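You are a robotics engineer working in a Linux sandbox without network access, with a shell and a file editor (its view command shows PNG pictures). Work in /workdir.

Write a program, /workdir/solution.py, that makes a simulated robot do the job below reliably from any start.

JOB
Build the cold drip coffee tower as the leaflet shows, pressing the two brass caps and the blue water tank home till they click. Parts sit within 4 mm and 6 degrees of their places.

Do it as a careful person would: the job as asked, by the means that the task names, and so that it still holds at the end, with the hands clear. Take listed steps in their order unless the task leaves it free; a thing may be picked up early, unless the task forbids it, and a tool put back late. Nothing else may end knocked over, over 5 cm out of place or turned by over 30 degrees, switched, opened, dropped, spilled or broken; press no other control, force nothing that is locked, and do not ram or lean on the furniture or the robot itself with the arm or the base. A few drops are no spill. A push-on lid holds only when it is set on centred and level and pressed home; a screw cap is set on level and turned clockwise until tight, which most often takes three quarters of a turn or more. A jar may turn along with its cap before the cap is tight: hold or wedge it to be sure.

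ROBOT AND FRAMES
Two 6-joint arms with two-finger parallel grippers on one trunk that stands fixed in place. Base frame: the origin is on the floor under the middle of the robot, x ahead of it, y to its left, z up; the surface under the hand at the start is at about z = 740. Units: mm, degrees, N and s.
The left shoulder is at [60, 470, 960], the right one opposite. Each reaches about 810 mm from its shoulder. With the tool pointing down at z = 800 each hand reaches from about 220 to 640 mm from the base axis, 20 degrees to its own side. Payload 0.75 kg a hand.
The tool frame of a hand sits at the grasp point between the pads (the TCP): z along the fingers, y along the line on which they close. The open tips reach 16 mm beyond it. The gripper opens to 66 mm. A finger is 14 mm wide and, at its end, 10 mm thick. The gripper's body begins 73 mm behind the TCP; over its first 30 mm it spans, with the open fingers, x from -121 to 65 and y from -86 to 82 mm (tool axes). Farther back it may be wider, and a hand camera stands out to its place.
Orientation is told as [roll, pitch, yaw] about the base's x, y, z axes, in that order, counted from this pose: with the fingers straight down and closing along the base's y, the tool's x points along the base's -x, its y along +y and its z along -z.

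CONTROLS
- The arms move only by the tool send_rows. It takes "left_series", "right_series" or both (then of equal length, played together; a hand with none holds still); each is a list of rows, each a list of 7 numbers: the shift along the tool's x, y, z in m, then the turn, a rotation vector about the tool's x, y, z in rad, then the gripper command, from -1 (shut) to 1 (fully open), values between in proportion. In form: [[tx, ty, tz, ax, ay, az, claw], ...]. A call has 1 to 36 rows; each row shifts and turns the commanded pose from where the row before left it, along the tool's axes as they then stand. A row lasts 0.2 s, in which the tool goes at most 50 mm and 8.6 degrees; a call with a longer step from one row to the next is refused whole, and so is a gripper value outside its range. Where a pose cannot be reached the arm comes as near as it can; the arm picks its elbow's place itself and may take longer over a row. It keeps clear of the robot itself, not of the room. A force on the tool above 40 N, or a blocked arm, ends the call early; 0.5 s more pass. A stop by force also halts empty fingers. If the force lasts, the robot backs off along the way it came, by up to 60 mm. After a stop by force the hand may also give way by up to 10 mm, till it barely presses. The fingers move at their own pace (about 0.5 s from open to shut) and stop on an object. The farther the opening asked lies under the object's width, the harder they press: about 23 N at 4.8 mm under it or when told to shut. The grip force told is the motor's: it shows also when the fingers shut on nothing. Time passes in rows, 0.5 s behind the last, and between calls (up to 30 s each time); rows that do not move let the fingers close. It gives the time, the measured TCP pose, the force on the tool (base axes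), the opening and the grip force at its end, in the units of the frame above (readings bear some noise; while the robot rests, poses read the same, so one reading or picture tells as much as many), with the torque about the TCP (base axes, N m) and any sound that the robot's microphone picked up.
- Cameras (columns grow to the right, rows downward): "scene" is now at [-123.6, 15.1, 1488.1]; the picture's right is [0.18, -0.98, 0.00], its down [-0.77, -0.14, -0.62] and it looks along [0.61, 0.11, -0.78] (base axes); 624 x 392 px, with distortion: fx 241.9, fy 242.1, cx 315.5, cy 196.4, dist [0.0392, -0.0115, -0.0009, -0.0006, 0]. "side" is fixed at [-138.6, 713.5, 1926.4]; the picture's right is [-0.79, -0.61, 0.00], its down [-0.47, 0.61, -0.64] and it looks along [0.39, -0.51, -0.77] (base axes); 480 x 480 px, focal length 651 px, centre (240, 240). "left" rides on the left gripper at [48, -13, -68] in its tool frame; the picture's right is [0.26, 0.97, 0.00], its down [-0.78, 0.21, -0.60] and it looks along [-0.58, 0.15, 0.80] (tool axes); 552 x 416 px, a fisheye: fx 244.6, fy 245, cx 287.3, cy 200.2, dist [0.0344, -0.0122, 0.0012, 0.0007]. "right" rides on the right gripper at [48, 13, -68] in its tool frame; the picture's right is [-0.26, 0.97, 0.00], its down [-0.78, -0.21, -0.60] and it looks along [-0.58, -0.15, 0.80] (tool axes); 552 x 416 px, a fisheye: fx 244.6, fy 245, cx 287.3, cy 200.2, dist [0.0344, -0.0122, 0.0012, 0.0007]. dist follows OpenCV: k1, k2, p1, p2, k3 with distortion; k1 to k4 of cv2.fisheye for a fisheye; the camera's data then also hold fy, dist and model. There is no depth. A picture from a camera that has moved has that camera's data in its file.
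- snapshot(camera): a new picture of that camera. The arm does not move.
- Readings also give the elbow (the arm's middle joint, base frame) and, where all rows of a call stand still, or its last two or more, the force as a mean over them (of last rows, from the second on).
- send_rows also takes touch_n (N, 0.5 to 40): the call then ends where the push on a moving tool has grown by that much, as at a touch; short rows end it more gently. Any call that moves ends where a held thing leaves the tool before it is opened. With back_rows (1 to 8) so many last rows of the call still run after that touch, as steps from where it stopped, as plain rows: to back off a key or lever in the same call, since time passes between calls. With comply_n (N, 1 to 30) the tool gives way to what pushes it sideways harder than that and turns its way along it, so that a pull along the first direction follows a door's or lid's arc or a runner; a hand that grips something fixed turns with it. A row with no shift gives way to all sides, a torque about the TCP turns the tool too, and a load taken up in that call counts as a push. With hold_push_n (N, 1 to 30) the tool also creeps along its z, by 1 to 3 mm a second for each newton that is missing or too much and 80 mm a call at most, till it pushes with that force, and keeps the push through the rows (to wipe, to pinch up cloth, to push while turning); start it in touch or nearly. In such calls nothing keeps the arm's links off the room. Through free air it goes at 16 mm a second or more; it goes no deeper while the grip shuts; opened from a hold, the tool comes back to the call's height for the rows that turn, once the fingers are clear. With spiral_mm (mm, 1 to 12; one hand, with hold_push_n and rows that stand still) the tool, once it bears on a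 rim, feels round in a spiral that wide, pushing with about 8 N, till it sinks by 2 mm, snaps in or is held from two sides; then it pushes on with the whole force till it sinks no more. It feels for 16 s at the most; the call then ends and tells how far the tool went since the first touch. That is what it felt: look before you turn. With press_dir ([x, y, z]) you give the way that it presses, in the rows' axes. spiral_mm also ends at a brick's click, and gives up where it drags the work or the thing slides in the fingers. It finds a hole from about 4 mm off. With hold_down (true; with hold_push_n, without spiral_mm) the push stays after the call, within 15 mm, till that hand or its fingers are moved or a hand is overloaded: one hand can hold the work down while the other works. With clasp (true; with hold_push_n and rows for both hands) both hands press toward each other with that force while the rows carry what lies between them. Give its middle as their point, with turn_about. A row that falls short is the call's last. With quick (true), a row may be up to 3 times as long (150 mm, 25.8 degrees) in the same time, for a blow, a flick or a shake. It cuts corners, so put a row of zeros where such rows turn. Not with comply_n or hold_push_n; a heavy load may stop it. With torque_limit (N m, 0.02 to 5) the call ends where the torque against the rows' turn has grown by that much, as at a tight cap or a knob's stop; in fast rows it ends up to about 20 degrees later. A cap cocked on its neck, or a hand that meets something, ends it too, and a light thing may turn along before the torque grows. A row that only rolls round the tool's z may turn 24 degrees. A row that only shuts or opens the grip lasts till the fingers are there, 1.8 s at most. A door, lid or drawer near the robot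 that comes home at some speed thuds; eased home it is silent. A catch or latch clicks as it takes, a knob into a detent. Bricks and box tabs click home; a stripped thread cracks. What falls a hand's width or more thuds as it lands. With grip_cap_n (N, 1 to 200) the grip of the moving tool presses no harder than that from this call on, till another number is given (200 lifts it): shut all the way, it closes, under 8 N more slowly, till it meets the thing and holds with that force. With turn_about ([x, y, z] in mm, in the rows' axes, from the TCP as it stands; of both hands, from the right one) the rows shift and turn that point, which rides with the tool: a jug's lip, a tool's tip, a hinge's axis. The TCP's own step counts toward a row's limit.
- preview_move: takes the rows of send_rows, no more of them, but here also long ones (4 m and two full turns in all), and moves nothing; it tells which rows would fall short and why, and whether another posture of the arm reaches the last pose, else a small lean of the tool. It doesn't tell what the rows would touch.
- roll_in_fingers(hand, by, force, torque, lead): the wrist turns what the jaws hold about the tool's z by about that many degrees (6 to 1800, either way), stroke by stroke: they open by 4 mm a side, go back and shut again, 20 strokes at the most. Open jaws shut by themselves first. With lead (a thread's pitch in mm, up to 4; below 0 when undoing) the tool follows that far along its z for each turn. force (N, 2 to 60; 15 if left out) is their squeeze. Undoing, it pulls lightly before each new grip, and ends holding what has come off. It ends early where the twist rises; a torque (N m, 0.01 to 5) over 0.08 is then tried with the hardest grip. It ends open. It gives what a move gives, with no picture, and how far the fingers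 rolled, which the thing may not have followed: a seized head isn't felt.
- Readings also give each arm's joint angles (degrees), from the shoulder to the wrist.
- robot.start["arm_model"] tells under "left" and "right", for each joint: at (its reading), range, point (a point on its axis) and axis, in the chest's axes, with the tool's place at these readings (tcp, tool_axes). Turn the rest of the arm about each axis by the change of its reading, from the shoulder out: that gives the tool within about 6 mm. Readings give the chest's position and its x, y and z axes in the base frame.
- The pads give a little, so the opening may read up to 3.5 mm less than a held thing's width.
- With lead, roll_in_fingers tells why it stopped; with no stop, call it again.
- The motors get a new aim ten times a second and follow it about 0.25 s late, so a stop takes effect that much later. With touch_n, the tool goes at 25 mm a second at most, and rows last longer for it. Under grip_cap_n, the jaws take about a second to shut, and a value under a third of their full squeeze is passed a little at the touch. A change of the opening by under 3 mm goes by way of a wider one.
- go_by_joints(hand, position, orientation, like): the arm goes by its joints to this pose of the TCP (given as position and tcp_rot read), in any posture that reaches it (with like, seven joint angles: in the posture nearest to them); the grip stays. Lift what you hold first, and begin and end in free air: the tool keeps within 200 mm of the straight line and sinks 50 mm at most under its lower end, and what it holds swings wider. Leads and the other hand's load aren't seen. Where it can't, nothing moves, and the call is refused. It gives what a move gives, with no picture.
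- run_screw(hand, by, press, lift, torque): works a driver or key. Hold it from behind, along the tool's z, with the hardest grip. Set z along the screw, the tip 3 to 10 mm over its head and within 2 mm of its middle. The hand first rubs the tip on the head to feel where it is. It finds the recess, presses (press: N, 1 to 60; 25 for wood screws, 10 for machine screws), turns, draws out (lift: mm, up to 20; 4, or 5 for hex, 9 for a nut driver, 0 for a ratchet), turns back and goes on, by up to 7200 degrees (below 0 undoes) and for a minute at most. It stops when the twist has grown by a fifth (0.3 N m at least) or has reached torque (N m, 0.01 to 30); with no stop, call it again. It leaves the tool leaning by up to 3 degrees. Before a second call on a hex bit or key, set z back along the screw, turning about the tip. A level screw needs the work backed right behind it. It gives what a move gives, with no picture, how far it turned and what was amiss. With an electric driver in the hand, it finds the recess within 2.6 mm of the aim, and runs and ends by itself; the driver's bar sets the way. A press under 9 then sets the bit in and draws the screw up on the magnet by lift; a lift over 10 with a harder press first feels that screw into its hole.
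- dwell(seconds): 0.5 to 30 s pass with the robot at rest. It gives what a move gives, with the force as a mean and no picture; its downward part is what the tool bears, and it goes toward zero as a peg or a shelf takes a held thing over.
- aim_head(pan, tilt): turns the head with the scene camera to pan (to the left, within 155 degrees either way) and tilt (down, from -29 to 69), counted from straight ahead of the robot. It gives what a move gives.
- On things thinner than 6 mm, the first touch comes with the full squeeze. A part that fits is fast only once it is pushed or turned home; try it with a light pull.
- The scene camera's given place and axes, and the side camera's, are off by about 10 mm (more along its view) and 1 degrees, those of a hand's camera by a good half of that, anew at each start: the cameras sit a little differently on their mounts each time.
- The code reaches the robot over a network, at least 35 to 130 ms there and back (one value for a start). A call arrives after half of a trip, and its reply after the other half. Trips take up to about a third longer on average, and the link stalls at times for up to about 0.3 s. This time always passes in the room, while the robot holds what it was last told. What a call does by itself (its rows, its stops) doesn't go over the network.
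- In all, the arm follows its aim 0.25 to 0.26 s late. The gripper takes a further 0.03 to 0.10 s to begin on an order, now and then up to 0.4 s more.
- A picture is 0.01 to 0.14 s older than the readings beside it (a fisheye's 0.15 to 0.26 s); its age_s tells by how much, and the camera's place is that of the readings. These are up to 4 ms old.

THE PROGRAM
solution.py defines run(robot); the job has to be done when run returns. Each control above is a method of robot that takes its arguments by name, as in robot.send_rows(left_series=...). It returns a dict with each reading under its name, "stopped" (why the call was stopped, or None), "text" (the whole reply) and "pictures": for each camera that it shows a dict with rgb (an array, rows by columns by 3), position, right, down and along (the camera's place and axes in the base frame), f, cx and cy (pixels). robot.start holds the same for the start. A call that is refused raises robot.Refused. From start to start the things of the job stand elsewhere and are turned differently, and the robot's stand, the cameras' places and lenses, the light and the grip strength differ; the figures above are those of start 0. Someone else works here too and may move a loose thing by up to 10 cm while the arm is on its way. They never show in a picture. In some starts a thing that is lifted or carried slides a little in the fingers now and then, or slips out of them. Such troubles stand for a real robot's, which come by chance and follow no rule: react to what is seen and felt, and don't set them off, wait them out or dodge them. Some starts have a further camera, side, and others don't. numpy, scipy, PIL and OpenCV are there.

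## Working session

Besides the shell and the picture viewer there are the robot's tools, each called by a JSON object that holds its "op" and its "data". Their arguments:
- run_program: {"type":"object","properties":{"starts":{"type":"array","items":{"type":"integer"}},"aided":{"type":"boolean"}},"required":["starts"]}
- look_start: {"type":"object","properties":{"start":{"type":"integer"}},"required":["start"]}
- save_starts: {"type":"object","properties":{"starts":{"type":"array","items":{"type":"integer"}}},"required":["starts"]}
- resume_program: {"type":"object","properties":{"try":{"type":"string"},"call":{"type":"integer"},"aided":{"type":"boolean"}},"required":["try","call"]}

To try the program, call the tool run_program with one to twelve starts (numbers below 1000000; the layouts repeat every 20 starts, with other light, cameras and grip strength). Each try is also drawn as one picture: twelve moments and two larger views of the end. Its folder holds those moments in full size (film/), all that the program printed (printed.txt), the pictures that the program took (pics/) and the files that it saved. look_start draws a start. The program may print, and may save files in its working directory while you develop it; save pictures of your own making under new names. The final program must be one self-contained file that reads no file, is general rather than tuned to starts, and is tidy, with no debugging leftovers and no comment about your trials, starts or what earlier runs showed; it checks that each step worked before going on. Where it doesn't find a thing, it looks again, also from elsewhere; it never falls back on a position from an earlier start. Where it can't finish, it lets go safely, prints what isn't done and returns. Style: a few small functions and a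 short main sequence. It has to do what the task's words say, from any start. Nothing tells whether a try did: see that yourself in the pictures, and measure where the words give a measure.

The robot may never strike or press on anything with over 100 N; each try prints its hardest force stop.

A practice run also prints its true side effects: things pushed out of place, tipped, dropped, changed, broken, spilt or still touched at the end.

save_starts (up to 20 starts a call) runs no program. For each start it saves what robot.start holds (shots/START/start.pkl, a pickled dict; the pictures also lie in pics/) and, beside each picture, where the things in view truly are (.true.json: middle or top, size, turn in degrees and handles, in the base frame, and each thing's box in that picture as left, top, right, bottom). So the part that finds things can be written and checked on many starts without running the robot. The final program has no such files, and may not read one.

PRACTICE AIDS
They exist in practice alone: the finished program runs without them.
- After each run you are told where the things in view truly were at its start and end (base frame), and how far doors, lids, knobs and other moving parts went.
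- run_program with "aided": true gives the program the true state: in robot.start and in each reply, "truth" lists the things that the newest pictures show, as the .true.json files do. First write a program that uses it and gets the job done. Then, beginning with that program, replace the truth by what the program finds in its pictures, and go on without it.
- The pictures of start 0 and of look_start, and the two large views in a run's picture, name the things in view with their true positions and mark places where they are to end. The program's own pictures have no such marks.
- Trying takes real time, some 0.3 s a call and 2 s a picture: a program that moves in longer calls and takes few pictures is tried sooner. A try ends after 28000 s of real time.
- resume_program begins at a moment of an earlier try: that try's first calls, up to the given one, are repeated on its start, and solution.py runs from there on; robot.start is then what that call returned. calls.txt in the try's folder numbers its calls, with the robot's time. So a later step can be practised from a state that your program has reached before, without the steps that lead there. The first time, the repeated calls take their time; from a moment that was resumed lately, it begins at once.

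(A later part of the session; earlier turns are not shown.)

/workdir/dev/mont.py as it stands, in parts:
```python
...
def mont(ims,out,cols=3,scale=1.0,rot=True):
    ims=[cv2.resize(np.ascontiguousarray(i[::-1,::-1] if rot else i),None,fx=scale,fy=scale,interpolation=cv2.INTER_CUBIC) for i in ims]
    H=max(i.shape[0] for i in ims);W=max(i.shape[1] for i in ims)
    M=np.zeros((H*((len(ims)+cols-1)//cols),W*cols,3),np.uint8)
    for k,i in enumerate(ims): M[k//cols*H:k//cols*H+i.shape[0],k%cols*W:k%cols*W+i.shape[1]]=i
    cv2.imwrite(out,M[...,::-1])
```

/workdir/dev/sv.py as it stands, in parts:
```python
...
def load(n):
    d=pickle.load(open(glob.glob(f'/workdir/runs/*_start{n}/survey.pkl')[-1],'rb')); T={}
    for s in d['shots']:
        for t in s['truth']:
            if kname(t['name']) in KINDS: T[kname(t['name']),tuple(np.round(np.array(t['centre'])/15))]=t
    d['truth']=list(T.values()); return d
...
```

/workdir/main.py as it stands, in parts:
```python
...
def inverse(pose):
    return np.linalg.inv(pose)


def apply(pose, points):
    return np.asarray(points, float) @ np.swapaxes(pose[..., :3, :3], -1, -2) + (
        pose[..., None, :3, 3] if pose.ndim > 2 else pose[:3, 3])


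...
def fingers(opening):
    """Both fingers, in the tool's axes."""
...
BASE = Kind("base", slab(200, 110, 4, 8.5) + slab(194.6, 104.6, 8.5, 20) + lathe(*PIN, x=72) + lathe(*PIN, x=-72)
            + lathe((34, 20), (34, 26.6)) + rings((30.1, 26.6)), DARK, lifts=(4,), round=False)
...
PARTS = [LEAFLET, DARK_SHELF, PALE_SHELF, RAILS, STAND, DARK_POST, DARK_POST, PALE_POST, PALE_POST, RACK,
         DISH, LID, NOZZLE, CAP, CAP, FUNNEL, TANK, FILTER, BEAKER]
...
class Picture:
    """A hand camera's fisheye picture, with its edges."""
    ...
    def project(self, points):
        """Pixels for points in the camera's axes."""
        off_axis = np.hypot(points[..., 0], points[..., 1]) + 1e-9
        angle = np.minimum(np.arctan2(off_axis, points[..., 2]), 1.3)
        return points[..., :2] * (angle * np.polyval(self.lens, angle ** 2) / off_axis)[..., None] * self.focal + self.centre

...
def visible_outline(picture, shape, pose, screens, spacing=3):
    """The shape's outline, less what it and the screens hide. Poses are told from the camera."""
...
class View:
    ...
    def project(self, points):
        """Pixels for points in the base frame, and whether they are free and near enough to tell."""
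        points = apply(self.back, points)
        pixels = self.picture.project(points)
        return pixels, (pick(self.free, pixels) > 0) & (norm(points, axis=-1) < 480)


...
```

```bash
cd /workdir; cat src/40_bench.py
```

```text
# ---------------------------------------------------------------- the robot and what it knows

# Poses of the left hand that show its half of the table (x, y, z, tilt and turn in degrees); the right hand mirrors them.
LOOKOUTS = np.array([(430, 60, 970, 0, -45), (300, 130, 970, -15, -35), (320, 130, 950, 45, -60), (450, 250, 970, -10, -25),
                     (540, 90, 970, 25, -35), (560, 300, 980, 15, -15), (480, 440, 970, 5, 0), (320, 400, 970, -15, -10)])


class Thing(Node):
    def __init__(self, belief, kind):
        super().__init__(belief)
        self.kind, self.placed, self.lost = kind, False, False

    def lay(self, pose):
        """Takes the thing to lie loose at about this pose."""
        self.put(None, pose)
        self.waver(2.5)
        self.lost = False

    def leeway(self, mm):
        """The root of a covariance for the ways the thing can move: between the fingertips, in the tower or on the table."""
        pose, spin = self.pose(), 0 if self.kind.round else 0.4
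        if self.parent and not isinstance(self.parent, Thing):
            about, moves = self.parent.pose() @ shift(2, 0, 16 - self.kind.depth), spread((1, 0.25, 1), (0.3, 1.2, 0.3))
        elif self.parent or lean_of(pose) > 3 * DEG or pose[2, 3] > TABLE + 18:
            about, moves = pose @ shift(*self.kind.middle), spread(1, (1.2, 1.2, spin))
        else:
            about, moves = shift(*pose[:3, 3]), spread((1, 1, 0.1), (0.05, 0.05, spin))
        return adjoint(inverse(pose) @ about) * moves * mm

    def waver(self, mm):
        self.belief.fade(self.slot, 1, self.leeway(mm))


class Bench:
    def __init__(self, robot):
        self.link, self.belief, self.things, self.base = Link(robot), Belief(), [], None
        self.arms = [Arm(self.link, name, self.belief) for name in ("left", "right")]
        self.table = SPOTS[0, 0, :2], SPOTS[-1, -1, :2]
        for arm in self.arms:
            self.measure(arm, arm.hand, fingers(arm.opening), [], reach=20)
            arm.anchor()

    def other(self, arm):
        return self.arms[arm is self.arms[0]]

    def held(self, arm):
        return [thing for thing in self.things if thing.parent is arm.hand]

    def obstacles(self, *without):
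        return [(thing.kind.shape, thing.pose()) for thing in self.things if thing not in without and not thing.lost]

    def screens(self, arm, *without):
        """What may hide a thing from the arm's camera, its own fingers aside."""
        return self.other(arm).body() + self.obstacles(*without, *(thing for thing in self.things if thing.kind.clear))

    def measure(self, arm, node, shape, screens, leeway=None, guess=None, reach=15):
        """Seeks a shape in the arm's last picture, where it is expected or else within a leeway, and corrects the belief."""
        pose, back = node.pose(), inverse(arm.camera.pose())
        slopes = adjoint(inverse(pose)) @ (node.slopes() - arm.camera.slopes())
        cov, screens = slopes @ self.belief.cov @ slopes.T, [(screen, back @ place) for screen, place in screens]
        fit = track(arm.picture, shape, back @ pose, cov, screens, None if guess is None else back @ guess, reach)
        if leeway is not None and fit.support < 0.85:
            wide = track(arm.picture, shape, back @ pose, cov + leeway @ leeway.T, screens, reach=50)
            if wide.good and wide.support > fit.support + 0.08:
                self.belief.fade(node.slot, 1, leeway)
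                fit = wide
        if fit.good:
            self.belief.fuse(slopes, fit.information, fit.pull)
        return fit

    def look(self, arm, focus=None):
        """Takes a picture and measures all things near the camera. Returns the fit of the focus, which may have moved."""
        arm.picture, fit = Picture(self.link.call("snapshot", camera=arm.name)["pictures"][arm.name]), Fit(np.eye(4))
        for thing in sorted(self.things, key=lambda thing: thing is focus):
            to = (inverse(arm.camera.pose()) @ thing.pose())[:3, 3]
            if norm(to) < 450 and to[2] > 0 and not thing.lost and thing.kind not in FIXTURES:
                fit = self.measure(arm, thing, thing.kind.shape, arm.jaws() + self.screens(arm, thing),
                                   thing.leeway(8) if thing is focus else None)
            elif thing is focus:
                fit = Fit(np.eye(4))
        return fit

    def travel(self, arm, pose, onward=None):
        held = self.held(arm)
        load = np.vstack([np.zeros((0, 3))] + [apply(t.local, hull.skin(10)) for t in held for hull in t.kind.shape.hulls])
        path = plan_route(arm, pose, load, self.obstacles(*held) + self.other(arm).body())
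        if onward is None:
            arm.follow(path)
        else:
            arm.poise(pose, onward, path[:-1])

    def park(self, arm):
        home = shift(*arm.shoulder) @ shift(260, 0, 90) @ TOOL_DOWN
        if norm((home - arm.hand.pose())[:3, 3]) > 40:
            self.travel(arm, home)

    def watch(self, arm, thing, pose, span, eyes, busy=()):
        """Brings the arm's camera to where it would see the thing at a pose, clear of the busy shapes."""
        points = apply(pose, np.vstack([hull.skin(15) for hull in thing.kind.shape.hulls]))
        arm.grip, obstacles = OPEN, self.obstacles() + self.other(arm).body() + list(busy)
        self.travel(arm, plan_view(arm, points, span, obstacles, self.screens(arm, thing), eyes))

    def tour(self, arm, scatter):
        """Takes the arm round those of its lookouts that it can get to, and yields after a look from each."""
        side, arm.grip = 1 if arm.name == "left" else -1, OPEN
        self.park(self.other(arm))
        for x, y, z, tilt, yaw in LOOKOUTS + scatter * RANDOM.uniform(-1, 1, LOOKOUTS.shape) * [40, 40, 0, 10, 25]:
            with suppress(Trouble):
                self.travel(arm, shift(x, side * y, z) @ turn(2, side * yaw * DEG) @ turn(1, -tilt * DEG) @ TOOL_DOWN)
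                self.look(arm)
                yield

    def view(self, arm):
        return View(arm.picture, arm.camera.pose(), arm.jaws() + self.other(arm).body() + self.obstacles())

    def calibrate(self, arm):
        """Finds the tower's base with an arm whose errors are not yet known."""
        base = self.base
        base.lost = True
        for scatter in (0, 1, 1):
            for _ in self.tour(arm, scatter):
                view = View(arm.picture, arm.camera.pose(), arm.jaws())
                rough = view.back @ find(BASE, [view], self.table, [])[0]
                jaws = [(shape, view.back @ pose) for shape, pose in arm.jaws()]
                fit = track(arm.picture, BASE.shape, rough, np.diag(spread(10, 4) ** 2), jaws, reach=20)
                if fit.support < 0.7 or fit.count < 200:
                    continue
                pose = arm.camera.pose() @ fit.pose
                if arm is self.arms[0]:
                    base.put(None, shift(*pose[:2, 3], TABLE) @ turn(2, yaw_of(pose)))
                    base.loosen(spread((30, 30, 0.2), (0.05, 0.05, 8)))
                guess = max(pose @ spins(BASE), key=lambda pose: pose[:3, 0] @ base.pose()[:3, 0])
                base.lost = not self.measure(arm, base, BASE.shape, arm.jaws(), guess=guess, reach=3).good
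                if not base.lost:
                    return
        raise Trouble("the base is nowhere to be seen")

    def survey(self):
        """Calibrates both arms on the base and finds all the other things."""
        self.base, shots = Thing(self.belief, BASE), []
        self.base.placed, self.things = True, [self.base]
        for arm in self.arms:
            self.calibrate(arm)
            shots += [(self.view(arm), self.base.pose()) for _ in self.tour(arm, 0)]
        for view, base in shots:
            view.back = view.back @ base @ inverse(self.base.pose())
        views, doubtful = [view for view, _ in shots], []
        self.table = table_top(views)
        for kind in PARTS:
            pose, edges = find(kind, views, self.table, self.obstacles())
            thing = Thing(self.belief, kind)
            thing.lay(pose)
            self.things.append(thing)
            thing.lost = edges < kind.faint
            if edges < 1.6 * kind.faint or lean_of(pose) > 0:
                doubtful.append(thing)
            for view in views if not thing.lost else ():
                view.cover(kind.shape, pose)
        for thing in doubtful:
            if thing.kind not in FIXTURES:
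                self.search(thing)

    def close_views(self, thing, span):
        """Views, from several sides, of where a thing is thought to be."""
        views, eyes = [], []
        near, far = sorted(self.arms, key=lambda arm: norm(arm.shoulder - thing.pose()[:3, 3]))
        for arm in (near, near, far):
            with suppress(Trouble):
                self.park(self.other(arm))
                self.watch(arm, thing, thing.pose(), span, eyes)
                self.look(arm)
                views.append(self.view(arm))
                eyes.append(arm.camera.pose()[:3, 3])
        return views

    def search(self, thing):
        """Finds a thing anew: near where it was, else all over the table, and makes sure of it from close by."""
        kind, thing.lost, views, toured = thing.kind, True, [], False
        for _ in range(6):
            before = apply(thing.pose(), kind.middle)
            views += self.close_views(thing, 250)
            pose, edges = find(kind, views, self.table, self.obstacles())
            if edges < kind.faint:
                views += [self.view(arm) for arm in self.arms for _ in self.tour(arm, toured)]
                toured, (pose, edges) = True, find(kind, views, self.table, self.obstacles())
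            elif norm(apply(pose, kind.middle) - before) < 50:
                return thing.lay(pose)
            thing.put(None, pose)
        raise Trouble(f"the {kind.name} is nowhere to be seen")
```

```bash
cd /workdir; cat src/50_job.py dev/h.py dev/ev.sh dev/dt.sh dev/ed.py; nproc; free -g; python3 -c "import numpy, cv2, scipy; print(numpy.__version__, cv2.__version__, scipy.__version__); numpy.show_config()" | head -40
```

```text
# ---------------------------------------------------------------- building the tower

# The leaflet's order: the part, its foot's height above the table, what it rests on, and how far along the base.
STEPS = [(BEAKER, 20, BASE, 0), (DARK_POST, 20, BASE, 72), (DARK_POST, 20, BASE, -72), (DARK_SHELF, 112, DARK_POST, 0),
         (FUNNEL, 103, DARK_SHELF, 0), (FILTER, 126, FUNNEL, 0), (DISH, 156, FUNNEL, 0),
         (PALE_POST, 121, DARK_POST, 72), (PALE_POST, 121, DARK_POST, -72), (PALE_SHELF, 201, PALE_POST, 0),
         (CAP, 210, PALE_POST, 72), (CAP, 210, PALE_POST, -72), (NOZZLE, 191, PALE_SHELF, 0), (TANK, 215, NOZZLE, 0),
         (LID, 280, TANK, 0)]


class Site:
    """A part's place in the tower, on one support or across two, as they are now believed to stand."""

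    def __init__(self, bench, kind, height, under, along):
        self.height, self.along, self.drop = height, along, 10 if kind is FILTER else 0
        self.supports = [thing for thing in bench.things if thing.kind is under and thing.placed
                         and along * (inverse(bench.base.pose()) @ thing.pose())[0, 3] > -100]

    def pose(self):
        points = [apply(thing.pose(), [0 if thing.kind.round else self.along, 0, TABLE + self.height - thing.pose()[2, 3]])
                  for thing in self.supports]
        return shift(*np.mean(points, 0)) @ turn(2, np.arctan2(*(points[-1] - points[0])[1::-1]))


def around(bench, thing):
    """What the hand must keep clear of while it handles a thing; it may reach into the funnel with the filter."""
    return bench.obstacles(thing, *[other for other in bench.things if thing.kind is FILTER and other.kind is FUNNEL and other.placed])


def has_hold(arm, kind):
    return arm.grip == 0 and abs(arm.opening + 1 - kind.width) < 3.5


def make_sure(bench, arm, thing):
    """Looks for a thing that lies loose; it counts as lost if it isn't plainly there."""
    thing.waver(1)
    fit = bench.look(arm, thing)
    if not fit.good:
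        thing.lost = True
        raise Trouble("it is not where it was")


def take(bench, thing, carry):
    arm, kind = carry.arm, thing.kind
    bench.park(bench.other(arm))
    arm.grip, grasp = room_for(kind), thing.pose() @ carry.grip
    bench.travel(arm, raised(kind, grasp), grasp)
    planned = grasp
    for _ in range(5):
        make_sure(bench, arm, thing)
        grasp = thing.pose() @ carry.grip
        miss = untwist(inverse(arm.hand.pose()) @ raised(kind, grasp))
        if norm((grasp - planned)[:3, 3]) > 12:
            raise Trouble("it has moved")
        if abs(miss[1]) < 1 and norm(miss[:3]) < 2.5 and norm(miss[3:]) < 1.2 * DEG:
            break
        arm.poise(raised(kind, grasp), grasp)
    arm.follow(arm.line(grasp, 6))
    bench.look(arm, thing)
    if norm((thing.pose() @ carry.grip - arm.hand.pose())[:3, 3]) > 5:
        raise Trouble("the hand did not come down on it")
    arm.set_grip(0)
    if not has_hold(arm, kind):
        raise Trouble("the fingers did not get hold of it")
    thing.put(arm.hand, thing.pose())
    thing.local = shift(0, -apply(thing.local, [0, 0, kind.pinch])[1], 0) @ thing.local
    thing.waver(1.5)
    arm.follow(arm.line(raised(kind, arm.hand.pose()), 6))
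    bench.look(arm, thing)


class Setting:
    """Sets a held thing into a site or on a spot, lets go of it and checks that it sits there."""

    def __init__(self, bench, thing, goal):
        self.bench, self.thing, self.kind, self.goal = bench, thing, thing.kind, goal
        self.arm = next(arm for arm in bench.arms if thing.parent is arm.hand)
        self.watcher, self.spin = bench.other(self.arm), np.eye(4)
        costs = visit_costs(self.arm, self.kind, self.place() @ spins(self.kind) @ inverse(thing.local), around(bench, thing))
        if not np.isfinite(costs.min()):
            raise Trouble("the hand has no room there")
        self.spin = spins(self.kind)[costs.argmin()]

    def place(self):
        return shift(0, 0, self.goal.drop) @ self.goal.pose() @ self.spin

    def hand(self, height):
        return shift(0, 0, height) @ self.place() @ inverse(self.thing.local)

    def off(self):
        """The thing's pose, told from its place."""
        return inverse(self.place()) @ self.thing.pose()

    def sight(self, slack=0.4):
        if not has_hold(self.arm, self.kind):
            raise Trouble("it has slipped out")
        self.thing.waver(slack)
        for arm in (self.arm, self.watcher):
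            self.bench.look(arm, self.thing)

    def misfit(self):
        """By how much the thing would miss the mouth of its place, if it went straight down."""
        ends = np.outer([1, -1], [0 if self.kind.round else 72, 0, 0])
        return norm((apply(self.off(), ends) - ends)[:, :2], axis=1).max() + max(lean_of(self.off()) / DEG - 1, 0)

    def line_up(self):
        hover = self.kind.entry + 5
        for _ in range(4):
            for _ in range(3):
                self.arm.poise(self.hand(hover), self.hand(0))
                if self.misfit() < 0.7:
                    break
            self.sight()
            if self.misfit() < 0.9:
                return

    def lower(self, height):
        self.arm.follow(self.arm.line(shift(0, 0, height - self.off()[2, 3]) @ self.arm.hand.pose(), 2.5))

    def enter(self):
        """Tries the thing gently in the mouth of its place, and lines it up anew till it goes in."""
        for _ in range(5):
            self.line_up()
            self.lower(max(self.kind.entry - 8, -2))
            self.sight()
            if self.off()[2, 3] < self.kind.entry - 3.5:
                return
            self.lower(self.kind.entry + 10)
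        raise Trouble("it does not go in")

    def press(self):
        """Presses a little harder each time, till the click."""
        for _ in range(9):
            if self.bench.link.sounds[-1:] == ["snap"]:
                return
            self.arm.send(self.arm.lean_on(-3 * UP))
        raise Trouble("it does not click")

    def let_go(self):
        bench, arm, thing = self.bench, self.arm, self.thing
        arm.relax()
        arm.set_grip(room_for(self.kind))
        thing.put(bench.base if self.goal.supports else None, shift(0, 0, -self.goal.drop) @ thing.pose())
        thing.loosen(spread((1, 1, 2), (1, 1, 0 if self.kind.round else 0.5)))
        arm.follow(arm.line(raised(self.kind, arm.hand.pose()), 6))

    def check(self):
        bench, thing = self.bench, self.thing
        fits = [bench.look(arm, thing) for arm in (self.watcher, self.arm)]
        if not any(fit.good for fit in fits):
            thing.lost = True
            raise Trouble("it did not stay there")
        if self.misfit() > 5 or abs(self.off()[2, 3] + self.goal.drop) > 3:
            raise Trouble("it does not sit right")
        if self.goal.supports:
            thing.put(bench.base, self.goal.pose() @ self.spin)
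            thing.loosen(spread((0.7, 0.7, 0.4), (0.4, 0.4, 0 if self.kind.round else 0.3)))
            thing.placed = True

    def run(self):
        bench, arm, thing, kind = self.bench, self.arm, self.thing, self.kind
        for support in self.goal.supports:
            support.loosen(spread((0.5, 0.5, 0.1), (0.2, 0.2, 0 if support.kind.round else 0.2)) * (support is not bench.base))
        bench.travel(arm, self.hand(kind.entry + 25), self.hand(0))
        with suppress(Trouble):
            bench.watch(self.watcher, thing, self.place(), 130, [arm.camera.pose()[:3, 3]],
                        [(PALM, self.hand(0)), (PALM, raised(kind, self.hand(0)))])
        self.sight(1)
        bench.link.sounds.clear()
        self.enter()
        self.lower(-3)
        if kind in (CAP, TANK) and self.goal.supports:
            self.press()
        self.sight(0.8)
        self.let_go()
        self.check()


def put_aside(bench, thing):
    for spot in free_spots(bench.arms, thing.kind, bench.table, bench.obstacles(thing)):
        try:
            setting = Setting(bench, thing, spot)
        except Trouble:
            continue
        return setting.run()
    raise Trouble("there is nowhere to put it down")


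def recover(bench, thing, arm):
    """After a mishap: gets the hand clear and empty, and the thing found."""
    if not (thing.parent is arm.hand and has_hold(arm, thing.kind)):
        arm.set_grip(max(room_for(thing.kind), arm.grip))
        if thing.parent is arm.hand:
            thing.put(None, shift(*thing.pose()[:2, 3], TABLE))
            thing.lost = True
    with suppress(Trouble):
        arm.follow(arm.line(raised(thing.kind, arm.hand.pose()), 6))
    if thing.parent is arm.hand:
        bench.look(arm, thing)
        put_aside(bench, thing)
    if thing.lost:
        bench.search(thing)


def bring(bench, things, plan):
    """Carries one of some like things as plan(thing) says, starting over after each mishap. Returns the thing and the carry."""
    mishap = None
    for _ in range(7):
        try:
            if mishap:
                recover(bench, thing, carry.arm)
            thing, carry = min(((thing, plan(thing)) for thing in things), key=lambda pair: pair[1].cost)
            if not carry.arm:
                break
            take(bench, thing, carry)
            Setting(bench, thing, carry.goal).run()
            return thing
        except Trouble as trouble:
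            mishap = trouble
            print(f"{thing.kind.name}: {mishap}")
    raise Trouble(f"the {things[0].kind.name} could not be brought to its place")


def fit_part(bench, kind, site):
    def plan(thing):
        direct = plan_carry(bench.arms, kind, thing.pose(), site, around(bench, thing))
        if direct.cost < 14:
            return direct
        relay = plan_relay(bench.arms, kind, thing.pose(), site, bench.table, around(bench, thing))
        relay.cost += 10
        return min(direct, relay, key=lambda carry: carry.cost)

    things = [thing for thing in bench.things if thing.kind is kind and not thing.placed]
    for _ in range(4):
        things = [bring(bench, things, plan)]
        if things[0].placed:
            return
    raise Trouble(f"the {kind.name} could not be brought to its place")


def make_room(bench):
    """Moves aside each part that the tower will have put out of the hands' reach by the time it is needed."""
    for thing in bench.things:
        heights = [height for kind, height, _, _ in STEPS[4:] if kind is thing.kind]
        if not heights or norm((thing.pose() - bench.base.pose())[:2, 3]) > 200:
            continue
        later = bench.obstacles(thing) + [(slab(180, 56, 20, heights[0] + 20), bench.base.pose())]
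        holds = grips(thing.kind, apply(thing.pose(), [0, 0, thing.kind.pinch])[2] - TABLE)[0]
        if min(carry_costs(arm, thing.kind, thing.pose(), holds, later)[0].min() for arm in bench.arms) > 14:
            bring(bench, [thing], lambda thing: min(
                (plan_carry(bench.arms, thing.kind, thing.pose(), spot, bench.obstacles(thing))
                 for spot in free_spots(bench.arms, thing.kind, bench.table, later)), key=lambda carry: carry.cost, default=Carry(np.inf)))


def leave(bench):
    """Puts down whatever is still held, and takes both hands clear."""
    for arm in bench.arms:
        for thing in bench.held(arm):
            with suppress(Trouble):
                recover(bench, thing, arm)
    for arm in bench.arms * 2:
        with suppress(Trouble):
            bench.park(arm)


def run(robot):
    bench, steps = Bench(robot), list(STEPS)
    try:
        bench.survey()
        make_room(bench)
        while steps:
            fit_part(bench, steps[0][0], Site(bench, *steps[0]))
            steps.pop(0)
    except Trouble as trouble:
        print(f"Not done: {', '.join(step[0].name for step in steps)} ({trouble}).")
    leave(bench)
"dev harness: runs main.run with logging only (truth, if there, is used for the log alone)"
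import sys,pickle,time,re,traceback; sys.path[:0]=['/workdir/dev','/workdir']
import main
from main import *
np.set_printoptions(precision=1,suppress=True,linewidth=220)
KINDS={k.name:k for k in [BASE]+PARTS}
def kname(n):
    w=n.split()
    if w[1]=='tower' and w[0] in('dark','pale'): return w[0]+' '+w[2]
    return 'filter' if 'filter' in n else w[-1]
class G: n=0; truth=[]; looks=[]; known={}; f=None; bench=None; t=0
def log(s,ev=False):
    if G.f is None: G.f=open('detail.txt','w')
    s=re.sub(r'\[ +','[',re.sub(r' +',' ',s)).replace(' ]',']'); G.f.write(('* ' if ev else '')+f'c{G.n} {s}\n'); G.f.flush()
main.print=lambda s:log('PRINT '+s,True)
class Rec:
    def __init__(s,robot): s.robot=robot; s.start=robot.start; s.Refused=robot.Refused
    def __getattr__(s,n):
        f=getattr(s.robot,n)
        def g(**kw):
            r=f(**kw); G.n+=1; G.t=r.get('t')
            if n=='snapshot': G.truth=r.get('truth',[]); watch_truth()
            for l in r['text'].split('\n'):
                if not re.match(r'(t:|left_|right_|chest|head pan|taken|(left|right) joints allow)',l): log('TEXT '+l[:150],'snap' not in l)
            return r
        return g
def watch_truth():
    held=[t.kind.name for t in (G.bench.things if G.bench else []) if t.parent and not isinstance(t.parent,Thing)]
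    for t in G.truth:
        k=kname(t['name']); L=G.known.setdefault(k,[]); c=np.array(t['centre']); d=[norm(c-p) for p in L]
        if len(L)<(2 if 'post' in k or k=='cap' else 1) and min(d,default=99)>8: L.append(c); continue
        i=int(np.argmin(d))
        if d[i]>4 and k not in held and k!=getattr(G,'just',None): log(f'MOVED {k} {L[i]} -> {c} tilt {t["tilt"]}',True)
        if d[i]>4 and len(L)>1 and k in held:
            h=[x for x in G.bench.things if x.kind.name==k and x.parent and not isinstance(x.parent,Thing)]; i=getattr(G,'hi',i) if getattr(G,'hk',None) is h[0] else i; G.hi,G.hk=i,h[0]
        L[i]=c
    G.just=held[0] if held else None
def true_of(th):
    c=apply(th.pose(),[0,0,th.kind.height/2]); T=[t for t in G.truth if kname(t['name'])==th.kind.name]
    return min(T,key=lambda t:norm(t['centre']-c)) if T else None
def vs(th):
    t=true_of(th)
    return f" e{apply(th.pose(),[0,0,th.kind.height/2])-t['centre']} lean {lean_of(th.pose())/DEG:.1f}/{t['tilt']} foot {t['foot_top_z'][0]-740:.0f}" if t else ''
_look=Bench.look
def look(b,arm,focus=None):
    G.bench=b; before=arm.camera.pose(); p0=focus.pose() if focus else None; G.sup={}; fit=_look(b,arm,focus); d=untwist(inverse(before)@arm.camera.pose())
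    fr=sys._getframe(1)
    while fr.f_code.co_name in('sight','make_sure','<listcomp>'): fr=fr.f_back
    S=fr.f_locals.get('self'); S=S if isinstance(S,Setting) else None; s=f'L{len(G.looks)} {fr.f_code.co_name} {arm.name[0]} j{norm(d[:3]):.1f}/{norm(d[3:])/DEG:.1f}'; ev=False
    if focus:
        u=untwist(inverse(p0)@focus.pose()); s+=f' {focus.kind.name} {fit.support:.2f}/{fit.count} d{norm(u[:3]):.1f}/{norm(u[3:5])/DEG:.1f}'+vs(focus); ev=norm(u[:3])>9
        if S: s+=f' off {S.off()[:3,3]} mis {S.misfit():.1f}'
        elif 'carry' in fr.f_locals: u=untwist(inverse(arm.hand.pose())@focus.pose()@fr.f_locals['carry'].grip); s+=f' rel {u[:3]} {u[3:]/DEG}'
        s+=f' op {arm.opening} F{np.round(arm.force)}' if arm.opening<64 else ''
    else: s+=' '+' '.join(f'{t.kind.name[0]}{t.kind.name[-3:]}:{f.support:.2f}' for t,f in G.sup.items() if f.count>20)
    log(s,ev)
    G.looks.append(dict(h=arm.name,n=G.n,cam=arm.camera.pose(),hand=arm.hand.pose(),opening=arm.opening,truth=G.truth,fn=fr.f_code.co_name,q=arm.q,force=arm.force,
        focus=b.things.index(focus) if focus else None,things=[(t.kind.name,t.pose(),G.sup[t].support if t in G.sup else None,t.parent is arm.hand,t.placed,t.lost) for t in b.things]))
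    return fit
Bench.look=look
_measure=Bench.measure
def measure(b,arm,node,*a,**k):
    fit=_measure(b,arm,node,*a,**k)
    if isinstance(node,Thing) and hasattr(G,'sup'): G.sup[node]=fit
    return fit
Bench.measure=measure
def wrapf(owner,name,before=None,after=None):
    f=getattr(owner,name)
    def g(*a,**k):
        if before: before(*a)
        r=f(*a,**k)
        if after: after(r,*a)
        return r
    setattr(owner,name,g)
def tilt_of(P): return np.arccos(-P[2,2])/DEG
wrapf(main,'fit_part',lambda b,k,s:log(f'== {k.name} t{G.t} cpu{time.process_time():.0f}'))
wrapf(main,'take',lambda b,t,c:log(f'take {t.kind.name} {c.arm.name} cost {c.cost:.1f} {"RELAY" if isinstance(c.goal,Spot) else ""} at {t.pose()[:3,3]} lean {lean_of(t.pose())/DEG:.0f} hand tilt {tilt_of(t.pose()@c.grip):.0f}/{tilt_of(c.grip):.0f}'))
wrapf(main,'find',None,lambda r,k,v,*a:log(f'find {k.name} {r[1]:.2f} {apply(r[0],k.middle)} tilt {lean_of(r[0])/DEG:.0f} views {len(v)}'))
wrapf(Bench,'search',lambda b,t:log(f'search {t.kind.name}'),lambda r,b,t:log(f'found {t.kind.name}'+vs(t),True))
wrapf(main,'leave',lambda b:log('leave '+', '.join(f'{a.name} {a.offset/DEG}' for a in b.arms)))
def run(robot):
    t0=time.time()
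    try: main.run(Rec(robot))
    except Exception: log('CRASH '+traceback.format_exc()[-900:],True)
    log(f'END looks {len(G.looks)} t{G.t} wall {time.time()-t0:.0f} cpu {time.process_time():.0f}',True); pickle.dump(G.looks,open('log.pkl','wb'))
#!/bin/bash
# ev.sh RUN [max lines per start]: events of each start
for d in /workdir/runs/$1*; do echo "## $(basename $d) relays $(grep -c RELAY $d/detail.txt)"; grep '^\*' $d/detail.txt | cut -c3-170 | awk -v n=${2:-12} '{a[NR]=$0} END{for(i=1;i<=NR;i++) if(i<=n-2||i>NR-2) print a[i]; else if(i==n-1) print "..."}'; done
#!/bin/bash
# dt.sh RUNDIR FROM TO : detail lines between two call numbers
awk -v a=$2 -v b=$3 '{s=$0; sub(/^\* /,"",s); split(s,w," "); n=substr(w[1],2)+0; if(n>=a&&n<=b) print s}' /workdir/runs/$1/detail.txt | cut -c1-${4:-170}
def sub(f,*pairs):
    f='/workdir/'+f; s=open(f).read()
    for a,b in pairs:
        assert a in s,(f,a)
        s=s.replace(a,b)
    open(f,'w').write(s)
def between(f,a,b,new):
    f='/workdir/'+f; s=open(f).read(); i=s.index(a); j=s.index(b,i+1) if b else len(s)
    open(f,'w').write(s[:i]+new+s[j:])
2
               total        used        free      shared  buff/cache   available
Mem:               3           0           3           0           0           3
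Swap:              0           0           0
2.3.5 4.12.0 1.16.1
{
  "Compilers": {
    "c": {
      "name": "gcc",
      "linker": "ld.bfd",
      "version": "14.2.1",
      "commands": "cc"
    },
    "cython": {
      "name": "cython",
      "linker": "cython",
      "version": "3.2.1",
      "commands": "cython"
    },
    "c++": {
      "name": "gcc",
      "linker": "ld.bfd",
      "version": "14.2.1",
      "commands": "c++"
    }
  },
  "Machine Information": {
    "host": {
      "cpu": "x86_64",
      "family": "x86_64",
      "endian": "little",
      "system": "linux"
    },
    "build": {
      "cpu": "x86_64",
      "family": "x86_64",
      "endian": "little",
      "system": "linux"
    }
  },
  "Build Dependencies": {
    "blas": {
      "name": "scipy-openblas",
      "found": true,
numpy/__config__.py:155: UserWarning: Install `pyyaml` for better output
  warnings.warn("Install `pyyaml` for better output", stacklevel=1)
```

```bash
cd /workdir; for s in 211 205; do echo "### $s"; grep -n -A45 'take beaker' runs/020_start$s/detail.txt | grep -v 'TEXT' | head -26 | cut -d- -f2- | cut -c1-175; done
```

```text
### 211
138.8 740.3] lean 0 hand tilt 32/32
c105 L47 take r j3.2/0.3 beaker 0.60/566 d1.6/0.0 e[6.7 0.7 0.4] lean 0.0/0 foot 0 rel [19.1 1.4 33.6] [-0.1 -0.6 0.4]
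c107 L48 take r j0.4/0.1 beaker 0.63/520 d0.3/0.0 e[7. 0.6 0.4] lean 0.0/0 foot 0 rel [24.8 -1.1 41.] [0.2 -0.1 -0.2]
c109 L49 take r j0.4/0.2 beaker 0.50/739 d0.2/0.0 e[6.8 0.8 0.4] lean 0.0/0 foot 0 rel [1.6 -2.4 1.2] [0.3 0.1 0.2]
c112 L50 take r j1.4/0.3 beaker 0.56/731 d3.3/1.2 e[6.6 -0.4 -3.6] lean 0.6/0 foot 46 rel [0.4 -0.1 -0.7] [0.2 -0.5 0.2] op 54.8 F[5. 3. -6.]
c115 L51 run r j3.6/0.9 beaker 0.55/727 d3.5/0.6 e[4.9 2.3 3.] lean 1.2/1 foot 44 off [-3.2 4.8 28.] mis 5.9 op 54.8 F[-0. 0. 3.]
c116 L52 run l j3.0/0.5 beaker 0.40/197 d1.1/0.8 e[4.7 2.3 2.1] lean 1.4/1 foot 44 off [-3.6 5.4 27.1] mis 6.8
c120 L53 line_up r j1.7/0.1 beaker 0.59/731 d1.9/0.2 e[4.6 2.3 1.6] lean 0.2/1 foot 32 off [1.3 -2.5 13.6] mis 2.8 op 54.8 F[1. 1. 2.]
c121 L54 line_up l j0.8/0.1 beaker 0.46/240 d0.8/0.1 e[5.1 2.1 2.] lean 0.1/1 foot 31 off [1.1 -1.9 14.] mis 2.1
c123 L55 line_up r j0.3/0.1 beaker 0.59/728 d0.5/0.2 e[5.2 2. 1.5] lean 0.5/1 foot 29 off [0. -1.1 11.5] mis 1.1 op 54.8 F[2. 1. 3.]
c124 L56 line_up l j0.4/0.0 beaker 0.46/241 d0.4/0.1 e[5. 1.8 2.7] lean 0.4/1 foot 29 off [-0.2 -0.8 11.7] mis 0.8
c126 L57 enter r j0.2/0.1 beaker 0.55/659 d0.3/0.1 e[4.1 2.2 2.2] lean 0.8/1 foot 20 off [1.3 -1.3 2.2] mis 1.8 op 54.8 F[-1. -2. 8.]
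c127 L58 enter l j0.4/0.0 beaker 0.52/199 d0.3/0.2 e[4. 2.2 2.5] lean 1.0/1 foot 20 off [1.4 -1.3 2.5] mis 1.9
c129 L59 run r j0.1/0.0 beaker 0.56/663 d0.6/0.5 e[4.4 2.3 2.4] lean 0.9/1 foot 20 off [1.3 -1.6 2.4] mis 2.1 op 54.7 F[-3. -5. 13.]
c130 L60 run l j0.2/0.0 beaker 0.51/200 d0.3/0.3 e[4.4 2.3 2.6] lean 1.2/1 foot 20 off [1.5 -1.8 2.6] mis 2.5
c134 L61 check l j0.2/0.0 beaker 0.51/254 d0.8/0.4 e[4.5 2.5 3.5] lean 1.0/0 foot 20 off [1.9 -1.5 3.5] mis 2.4
c135 L62 check r j1.8/0.2 beaker 0.61/436 d8.9/4.0 e[2.7 -0.2 -3.5] lean 3.0/0 foot 20 off [-2.2 2.8 -3.4] mis 5.6
* c135 PRINT beaker: it does not sit right
59.5 756.6] lean 3 hand tilt 11/14
c140 L63 take r j1.4/0.1 beaker 0.63/457 d2.0/1.5 e[3.4 0.2 -1.6] lean 4.1/0 foot 20 rel [6.1 0.8 42.4] [-1.3 0.9 0.4]
* c142 L64 take r j0.2/0.2 beaker 0.81/255 d32.9/4.0 e[-4.8 -4.8 -33.7] lean 0.3/0 foot 20 rel [25.4 1.7 76.7] [1.8 -3.5 -0.]
* c142 PRINT beaker: it has moved
62.9 726.3] lean 0 hand tilt 8/8
* c146 L65 take r j0.2/0.2 beaker 0.70/233 d13.7/5.8 e[-5.1 0.5 -44.3] lean 5.5/0 foot 20 rel [6.7 2.1 58.1] [-5.4 -1.5 0.7]
c148 L66 take r j0.1/0.2 beaker 0.68/237 d1.6/0.7 e[-6.3 0.1 -45.8] lean 5.6/0 foot 20 rel [7. -5.8 46.1] [-0.2 0.7 0.4]
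* c148 PRINT beaker: it has moved
### 205
87:c104 take beaker left cost 5.7 at [644. 28.4 740.] lean 0 hand tilt 56/56
c108 L41 take l j1.9/0.0 beaker 0.71/388 d4.1/0.0 e[-0.7 2.4 -0.] lean 0.0/0 foot 0 rel [40.6 -6.4 24.9] [0.2 0. -0.]
c110 L42 take l j0.1/0.0 beaker 0.76/400 d0.2/0.0 e[-0.9 2.4 -0.] lean 0.0/0 foot 0 rel [40.4 -0.3 25.7] [-0.2 0.2 0.1]
c112 L43 take l j1.3/0.1 beaker 0.43/565 d1.3/0.1 e[-0.1 3.4 -0.] lean 0.1/0 foot 0 rel [-0. 3.5 1.6] [-0.4 -0.1 -0.]
c115 L44 take l j0.1/0.0 beaker 0.47/542 d2.1/0.7 e[0.9 3.2 0.2] lean 0.3/1 foot 41 rel [0.3 -0.2 1.7] [-0.4 -0.5 0.1] op 55.1 F[11. -9. -8.]
c118 L45 run l j1.6/0.3 beaker 0.46/546 d3.7/1.2 e[2.1 3.9 1.9] lean 1.0/1 foot 50 off [2. -0.3 31.9] mis 2.1 op 55.1 F[-10. 17. 2.]
c119 L46 run r j3.1/0.2 beaker 0.35/300 d0.8/0.9 e[2.1 3.8 1.3] lean 0.2/1 foot 50 off [1.5 -0.9 31.3] mis 1.7
c123 L47 line_up l j1.3/0.1 beaker 0.44/544 d2.2/0.2 e[1.4 4.4 0.1] lean 0.1/1 foot 27 off [-3.2 -1.3 8.1] mis 3.4 op 55.1 F[-9. 16. 3.]
c124 L48 line_up r j0.8/0.1 beaker 0.38/377 d0.4/0.2 e[1.7 4.1 -0.2] lean 0.1/1 foot 28 off [-3.1 -1. 7.8] mis 3.3
c128 L49 line_up l j0.2/0.0 beaker 0.44/544 d0.6/0.4 e[2.2 4.5 0.4] lean 0.4/1 foot 31 off [-0.5 -1.2 11.4] mis 1.3 op 55.1 F[-9. 16. 3.]
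c129 L50 line_up r j0.3/0.2 beaker 0.33/384 d0.1/0.0 e[2.1 4.5 -0.6] lean 0.4/1 foot 31 off [-0.5 -1.4 11.4] mis 1.5
c133 L51 line_up l j0.2/0.0 beaker 0.46/544 d0.6/0.2 e[1.4 4.9 -0.3] lean 0.6/0 foot 34 off [1. 1.6 13.7] mis 1.9 op 55.1 F[-3. 6. 2.]
* c134 L52 line_up r j0.2/0.1 beaker 0.48/361 d27.2/7.8 e[-2.3 -0. -25.8] lean 8.2/0 foot 34 off [11.1 -0.2 -11.5] mis 18.3
* c134 PRINT beaker: the place is out of reach
* c136 L53 recover l j1.0/0.2 beaker 0.41/640 d11.7/14.4 e[6.9 2.3 -28.9] lean 7.5/0 foot 80 op 55.1 F[-2. 3. -6.]
c140 L54 run l j2.1/0.2 beaker 0.53/640 d3.7/0.9 e[8.9 8.6 -27.9] lean 1.0/7 foot 52 off [-1.4 -0.6 27.1] mis 1.5 op 55.1 F[-2. 13. 2.]
* c141 L55 run r j2.1/0.2 beaker 0.43/297 d13.0/7.1 e[-3.3 10.4 -20.9] lean 6.2/7 foot 52 off [-12.2 -0.9 34.3] mis 17.4
* c145 L56 line_up l j0.8/0.1 beaker 0.51/628 d14.7/5.5 e[9. 7. -30.1] lean 5.5/2 foot 30 off [10.2 3.3 2.1] mis 15.2 op 55.1 F[-4. 15. 2.]
c146 L57 line_up r j0.4/0.1 beaker 0.07/410 d0.0/0.0 e[9. 8. -30.1] lean 5.5/2 foot 31 off [10.2 3.3 2.1] mis 15.2
c148 L58 line_up l j0.3/0.1 beaker 0.55/629 d0.5/0.1 e[11.6 9.4 -29.] lean 0.1/7 foot 38 off [-0.6 0.1 12.] mis 0.6 op 55.1 F[-3. 14. 2.]
c149 L59 line_up r j0.2/0.1 beaker 0.42/324 d8.4/6.7 e[2.3 6.8 -22.9] lean 6.6/7 foot 38 off [-4.7 -3.7 18.3] mis 11.5
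c151 L60 line_up l j0.2/0.0 beaker 0.52/640 d6.9/8.0 e[6.3 6.5 -28.8] lean 7.9/1 foot 33 off [3.9 -0.2 5.5] mis 10.8 op 55.1 F[-2. 8. 2.]
c152 L61 line_up r j0.3/0.0 beaker 0.08/397 d0.0/0.0 e[7.3 7.5 -28.8] lean 7.9/1 foot 33 off [3.9 -0.2 5.5] mis 10.8
c154 L62 line_up l j0.1/0.0 beaker 0.57/642 d0.4/0.2 e[10.1 9.2 -28.2] lean 0.2/8 foot 37 off [-1. -0.3 12.8] mis 1.0 op 55.1 F[-3. 14. 3.]
c155 L63 line_up r j0.3/0.1 beaker 0.04/408 d0.0/0.0 e[10.1 9.2 -28.2] lean 0.2/8 foot 37 off [-1. -0.3 12.8] mis 1.0
c157 L64 enter l j0.1/0.0 beaker 0.54/642 d0.1/0.0 e[9.8 9. -27.5] lean 0.2/8 foot 23 off [-1.1 -0.7 -0.5] mis 1.4 op 55.1 F[-2. 11. 3.]
```

```bash
cd /workdir; cat dev/off.py dev/d5.py dev/sv.py dev/mont.py; ls runs/020_start211 runs/020_start211/pics | head -30
```

```text
"offline helpers"
import sys,pickle; sys.path[:0]=['/workdir/dev','/workdir']
from main import *
from mont import mont
np.set_printoptions(precision=2,suppress=True,linewidth=200)
class Fake:
    def __init__(s,start): s.start=start
def arms_of(start):
    b=Belief(); arms=[]; arms+=[Arm(Fake(start),h,b,arms) for h in('left','right')]; return b,{a.name:a for a in arms}
def overlay(rgb,pic,items,scale=2,gam=0.7):
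    im=cv2.resize((255*(rgb/255)**gam).astype(np.uint8),None,fx=scale,fy=scale,interpolation=cv2.INTER_CUBIC)
    for k,(shape,pose,screens) in enumerate(items):
        P,_=visible_outline(pic,shape,pose,screens,3)
        for u,v in pic.project(apply(pose,P)): cv2.circle(im,(int(round((u+.5)*scale-.5)),int(round((v+.5)*scale-.5))),0 if scale<3 else 1,(0,255,0),-1)
    return im
def ortho(v,o,a,b,ra,rb,ppm,grid=10,gam=0.7):
    pic=Picture(v['data']); A,B=np.meshgrid(np.arange(ra[0],ra[1],1/ppm),np.arange(rb[0],rb[1],1/ppm))
    uv=pic.project(apply(inverse(v['cam']),np.asarray(o)+A[...,None]*np.array(a)+B[...,None]*np.array(b)))
    im=cv2.remap(v['data']['rgb'],np.float32(uv),None,cv2.INTER_CUBIC); im=(255*(im/255)**gam).astype(np.uint8); g=im.copy()
    for k,(r,f) in enumerate(((ra,0),(rb,1))):
        for w in range(int(np.ceil(r[0]/grid))*grid,int(r[1]),grid):
            x=int((w-r[0])*ppm); cv2.line(g,*(((0,x),(9999,x)) if f else ((x,0),(x,9999))),(255,0,0) if w==0 else (0,120,255),1)
            if w%(2*grid)==0:
                for I in(im,g): cv2.putText(I,str(w),(1,x-1) if f else (x+1,12),0,0.4,(255,0,0))
    return cv2.addWeighted(im,0.75,g,0.25,0)
"false candidates"
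from d1 import *
def prep(n):
    f=f'../v/prep{n}.pkl'; d=load(n)
    if not os.path.exists(f):
        b=Bench(Fake(d['start']))
        def tour(arm,scatter):
            for i in [5,6,7,3,4,2,1,0]:
                i+=8*(arm.name=='right'); goto(b,d['shots'][i]); b.look(arm); b.i=i; yield
        b.tour=tour; b.base=Thing(b.belief,BASE); b.things=[b.base]; out={}
        for arm in b.arms:
            b.calibrate(arm)
            for _ in tour(arm,0): out[b.i]=(arm.camera.pose(),arm.hand.pose(),b.base.pose())
        B=b.base.pose(); pickle.dump(([(B@inverse(out[i][2])@out[i][0],B@inverse(out[i][2])@out[i][1]) for i in range(16)],B),open(f,'wb'))
    cams,B=pickle.load(open(f,'rb'))
    return d,[View(Picture(s['data']),c,[(fingers(s['opening']),h),(BASE.shape,B)]) for s,(c,h) in zip(d['shots'],cams)],B
if __name__=='__main__':
  for n in map(int,sys.argv[1:]):
    d,views,B=prep(n); found=[(BASE,B)]; T=table_top(views); obs=lambda:[(k.shape,p) for k,p in found]; line=f'{n} {T[0]} {T[1]}'; off=apply(B,[0,0,19])-[t for t in d['truth'] if 'base' in t['name']][0]['centre']
    for k in PARTS:
        pose,e=find(k,views,T,obs()); found.append((k,pose)); s=(f'BAD {(inverse((found[2][1]+found[3][1]@max(spins(BASE),key=lambda s:(found[3][1]@s)[:3,0]@found[2][1][:3,0]))/2)@pose)[:2,[1,3]].ravel()}' if k is RAILS else '') if k in FIXTURES else err(d,k,shift(*-off)@pose)
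        line+=f' {k.name[0]}{k.name[-3:]}:{e:.2f}'+(f'({s})' if 'BAD' in s or (s and not s.endswith('0/0')) or 'tilt 1' in s else '')
        for v in views: v.cover(k.shape,pose)
    print(line); line='    false'
    for k in []:
        if k in FIXTURES: continue
        pose,e=find(k,views,T,obs()); c=apply(pose,k.middle); o=min(found,key=lambda f:norm(apply(f[1],f[0].middle)-c))
        line+=f' {k.name[0]}{k.name[-3:]}:{e:.2f}'
        if e>.3: line+=f'(c{likeness(k,pose[None],views,0)[1,0]:.2f} {c.round()} t{round(lean_of(pose)/DEG)} {o[0].name} {round(norm(apply(o[1],o[0].middle)-c))})'
    print(line,flush=True)
"offline survey helpers"
import sys,pickle,glob,os; sys.path[:0]=['/workdir/dev','/workdir']
import main
from main import *
from mont import mont
np.set_printoptions(precision=2,suppress=True,linewidth=200)
KINDS={k.name:k for k in [BASE]+PARTS}
def kname(n):
    w=n.split()
    if w[1]=='tower' and w[0] in('dark','pale'): return w[0]+' '+w[2]
    return 'filter' if 'filter' in n else w[-1]
class Fake:
    Refused=KeyError
    def __init__(s,start): s.start=s.last=start
    def go_by_joints(s,**k): return s.start
    def snapshot(s,camera): return dict(s.start,pictures={camera:s.pic})
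def goto(b,shot):
    arm=b.arms[shot['h']=='right']; T=arm.tool(shot['read'])@TOOL_DOWN; h=arm.name
    arm.note({h+'_joint angles':np.insert(np.degrees(shot['read']*arm.signs),2,0),h+'_position':T[:3,3],h+'_tcp_rot':Rotation.from_matrix(T[:3,:3]).as_euler('xyz',degrees=True),h+'_opening':shot['opening'],h+'_force':[0,0,0],'text':'','stopped':None})
    arm.ways=shot['ways']; b.link.robot.pic=shot['data']; return arm
def load(n):
    d=pickle.load(open(glob.glob(f'/workdir/runs/*_start{n}/survey.pkl')[-1],'rb')); T={}
    for s in d['shots']:
        for t in s['truth']:
            if kname(t['name']) in KINDS: T[kname(t['name']),tuple(np.round(np.array(t['centre'])/15))]=t
    d['truth']=list(T.values()); return d
STARTS=[100,104,106,109,110,114,117,118]
ORDER=[5,13,6,14,7,15,3,11,4,12,0,8,1,9,2,10]
def true_cams(n):
    f=f'/workdir/v/cams{n}.pkl'
    if os.path.exists(f): return pickle.load(open(f,'rb'))
    d=load(n); b=Bench(Fake(d['start']))
    for t in d['truth']:
        if t['tilt']<3:
            k=KINDS[kname(t['name'])]; th=Thing(b.belief,k,shift(*t['centre'][:2],t['foot_top_z'][0])@turn(2,t['yaw']*DEG)); th.loosen(spread((.4,.4,.1),(0,0,0 if k.round else .3))); b.things.append(th)
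    b.things.sort(key=lambda t:(t.kind.round,t.kind.clear)); out={}
    for p in range(2):
        for i in ORDER:
            arm=goto(b,d['shots'][i]); fits=b.look(arm,25); out[i]=dict(cam=arm.camera.pose(),hand=arm.hand.pose(),sup=[fits[t].support if t in fits else 0 for t in b.things])
    out['things']=[(t.kind.name,t.pose()) for t in b.things]; pickle.dump(out,open(f,'wb')); return out
import sys,glob,pickle,numpy as np,cv2
def mont(ims,out,cols=3,scale=1.0,rot=True):
    ims=[cv2.resize(np.ascontiguousarray(i[::-1,::-1] if rot else i),None,fx=scale,fy=scale,interpolation=cv2.INTER_CUBIC) for i in ims]
    H=max(i.shape[0] for i in ims);W=max(i.shape[1] for i in ims)
    M=np.zeros((H*((len(ims)+cols-1)//cols),W*cols,3),np.uint8)
    for k,i in enumerate(ims): M[k//cols*H:k//cols*H+i.shape[0],k%cols*W:k%cols*W+i.shape[1]]=i
    cv2.imwrite(out,M[...,::-1])
runs/020_start211:
calls.txt
detail.txt
film
film.png
log.pkl
pics
printed.txt
solution.py

runs/020_start211/pics:
000_left.json
000_left.png
000_right.json
000_right.png
000_scene.json
000_scene.png
000_side.json
000_side.png
006_left.json
006_left.png
009_left.json
009_left.png
011_left.json
011_left.png
014_left.json
014_left.png
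016_left.json
016_left.png
019_left.json
```

```bash
cd /workdir; cat > dev/lk.py <<'E'
"logged looks of a run"
import sys,pickle,json,glob; sys.path[:0]=['/workdir/dev','/workdir']
import main
from main import *
from mont import mont
np.set_printoptions(precision=1,suppress=True,linewidth=200)
KINDS={k.name:k for k in [BASE]+PARTS}
def rdir(r): return sorted(glob.glob(f'/workdir/runs/{r}*'))[-1]
def looks(r): return pickle.load(open(rdir(r)+'/log.pkl','rb'))
def data(r,L):
    f=f'{rdir(r)}/pics/{L["n"]:03d}_{L["h"]}'; d=json.load(open(f+'.json')); d['rgb']=cv2.imread(f+'.png')[...,::-1].copy(); return d
def draw(r,L,scale=1,only=None,gam=.8,crop=None,marks=True):
    d=data(r,L); pic=Picture(d); back=inverse(L['cam']); im=cv2.resize((255*(d['rgb']/255)**gam).astype(np.uint8),None,fx=scale,fy=scale,interpolation=cv2.INTER_CUBIC)
    for i,(k,p,s,held,placed,lost) in enumerate(L['things']):
        if not marks or lost or (only is not None and k not in only and i!=L['focus']) or norm((back@p)[:3,3])>500: continue
        sc=[(fingers(L['opening']),back@L['hand'])]+[(KINDS[t[0]].shape,back@t[1]) for j,t in enumerate(L['things']) if j!=i and not t[5] and not KINDS[t[0]].clear]
        P,_=visible_outline(pic,KINDS[k].shape,back@p,sc,5)
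        for u,v in pic.project(apply(back@p,P)): cv2.circle(im,(int(round((u+.5)*scale-.5)),int(round((v+.5)*scale-.5))),0 if scale<2 else 1,(0,255,0) if i==L['focus'] else (255,0,0),-1)
    if crop:
        k,p=L['things'][L['focus']][:2]; c=(pic.project(apply(back@p,KINDS[k].middle))*scale).astype(int); w=int(crop*scale)
        im=np.pad(im,((w,w),(w,w),(0,0)))[max(c[1],0):max(c[1],0)+2*w,max(c[0],0):max(c[0],0)+2*w]
    return im
if __name__=='__main__':
    r=sys.argv[1]; LL=looks(r); o=dict(a.split('=') for a in sys.argv[2:] if '=' in a); ids=[int(a) for a in sys.argv[2:] if '=' not in a]
    mont([draw(r,LL[i],float(o.get('s',1)),crop=int(o.get('c',0)),marks=int(o.get('m',1))) for i in ids],'/workdir/v/a.png',int(o.get('cols',3)))
E
python3 dev/lk.py 020_start211 47 49 55 56 61 62 && echo ok
```

```text
Traceback (most recent call last):
  File "/workdir/dev/lk.py", line 25, in <module>
    mont([draw(r,LL[i],float(o.get('s',1)),crop=int(o.get('c',0)),marks=int(o.get('m',1))) for i in ids],'/workdir/v/a.png',int(o.get('cols',3)))
          ~~~~^^^^^^^^^^^^^^^^^^^^^^^^^^^^^^^^^^^^^^^^^^^^^^^^^^^^^^^^^^^^^^^^^^^^^^^^^^^^
  File "/workdir/dev/lk.py", line 13, in draw
    d=data(r,L); pic=Picture(d); back=inverse(L['cam']); im=cv2.resize((255*(d['rgb']/255)**gam).astype(np.uint8),None,fx=scale,fy=scale,interpolation=cv2.INTER_CUBIC)
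  File "/workdir/dev/lk.py", line 11, in data
    f=f'{rdir(r)}/pics/{L["n"]:03d}_{L["h"]}'; d=json.load(open(f+'.json')); d['rgb']=cv2.imread(f+'.png')[...,::-1].copy(); return d
                                                           ~~~~^^^^^^^^^^^
FileNotFoundError: [Errno 2] No such file or directory: '/workdir/runs/020_start211/pics/105_right.json'
```

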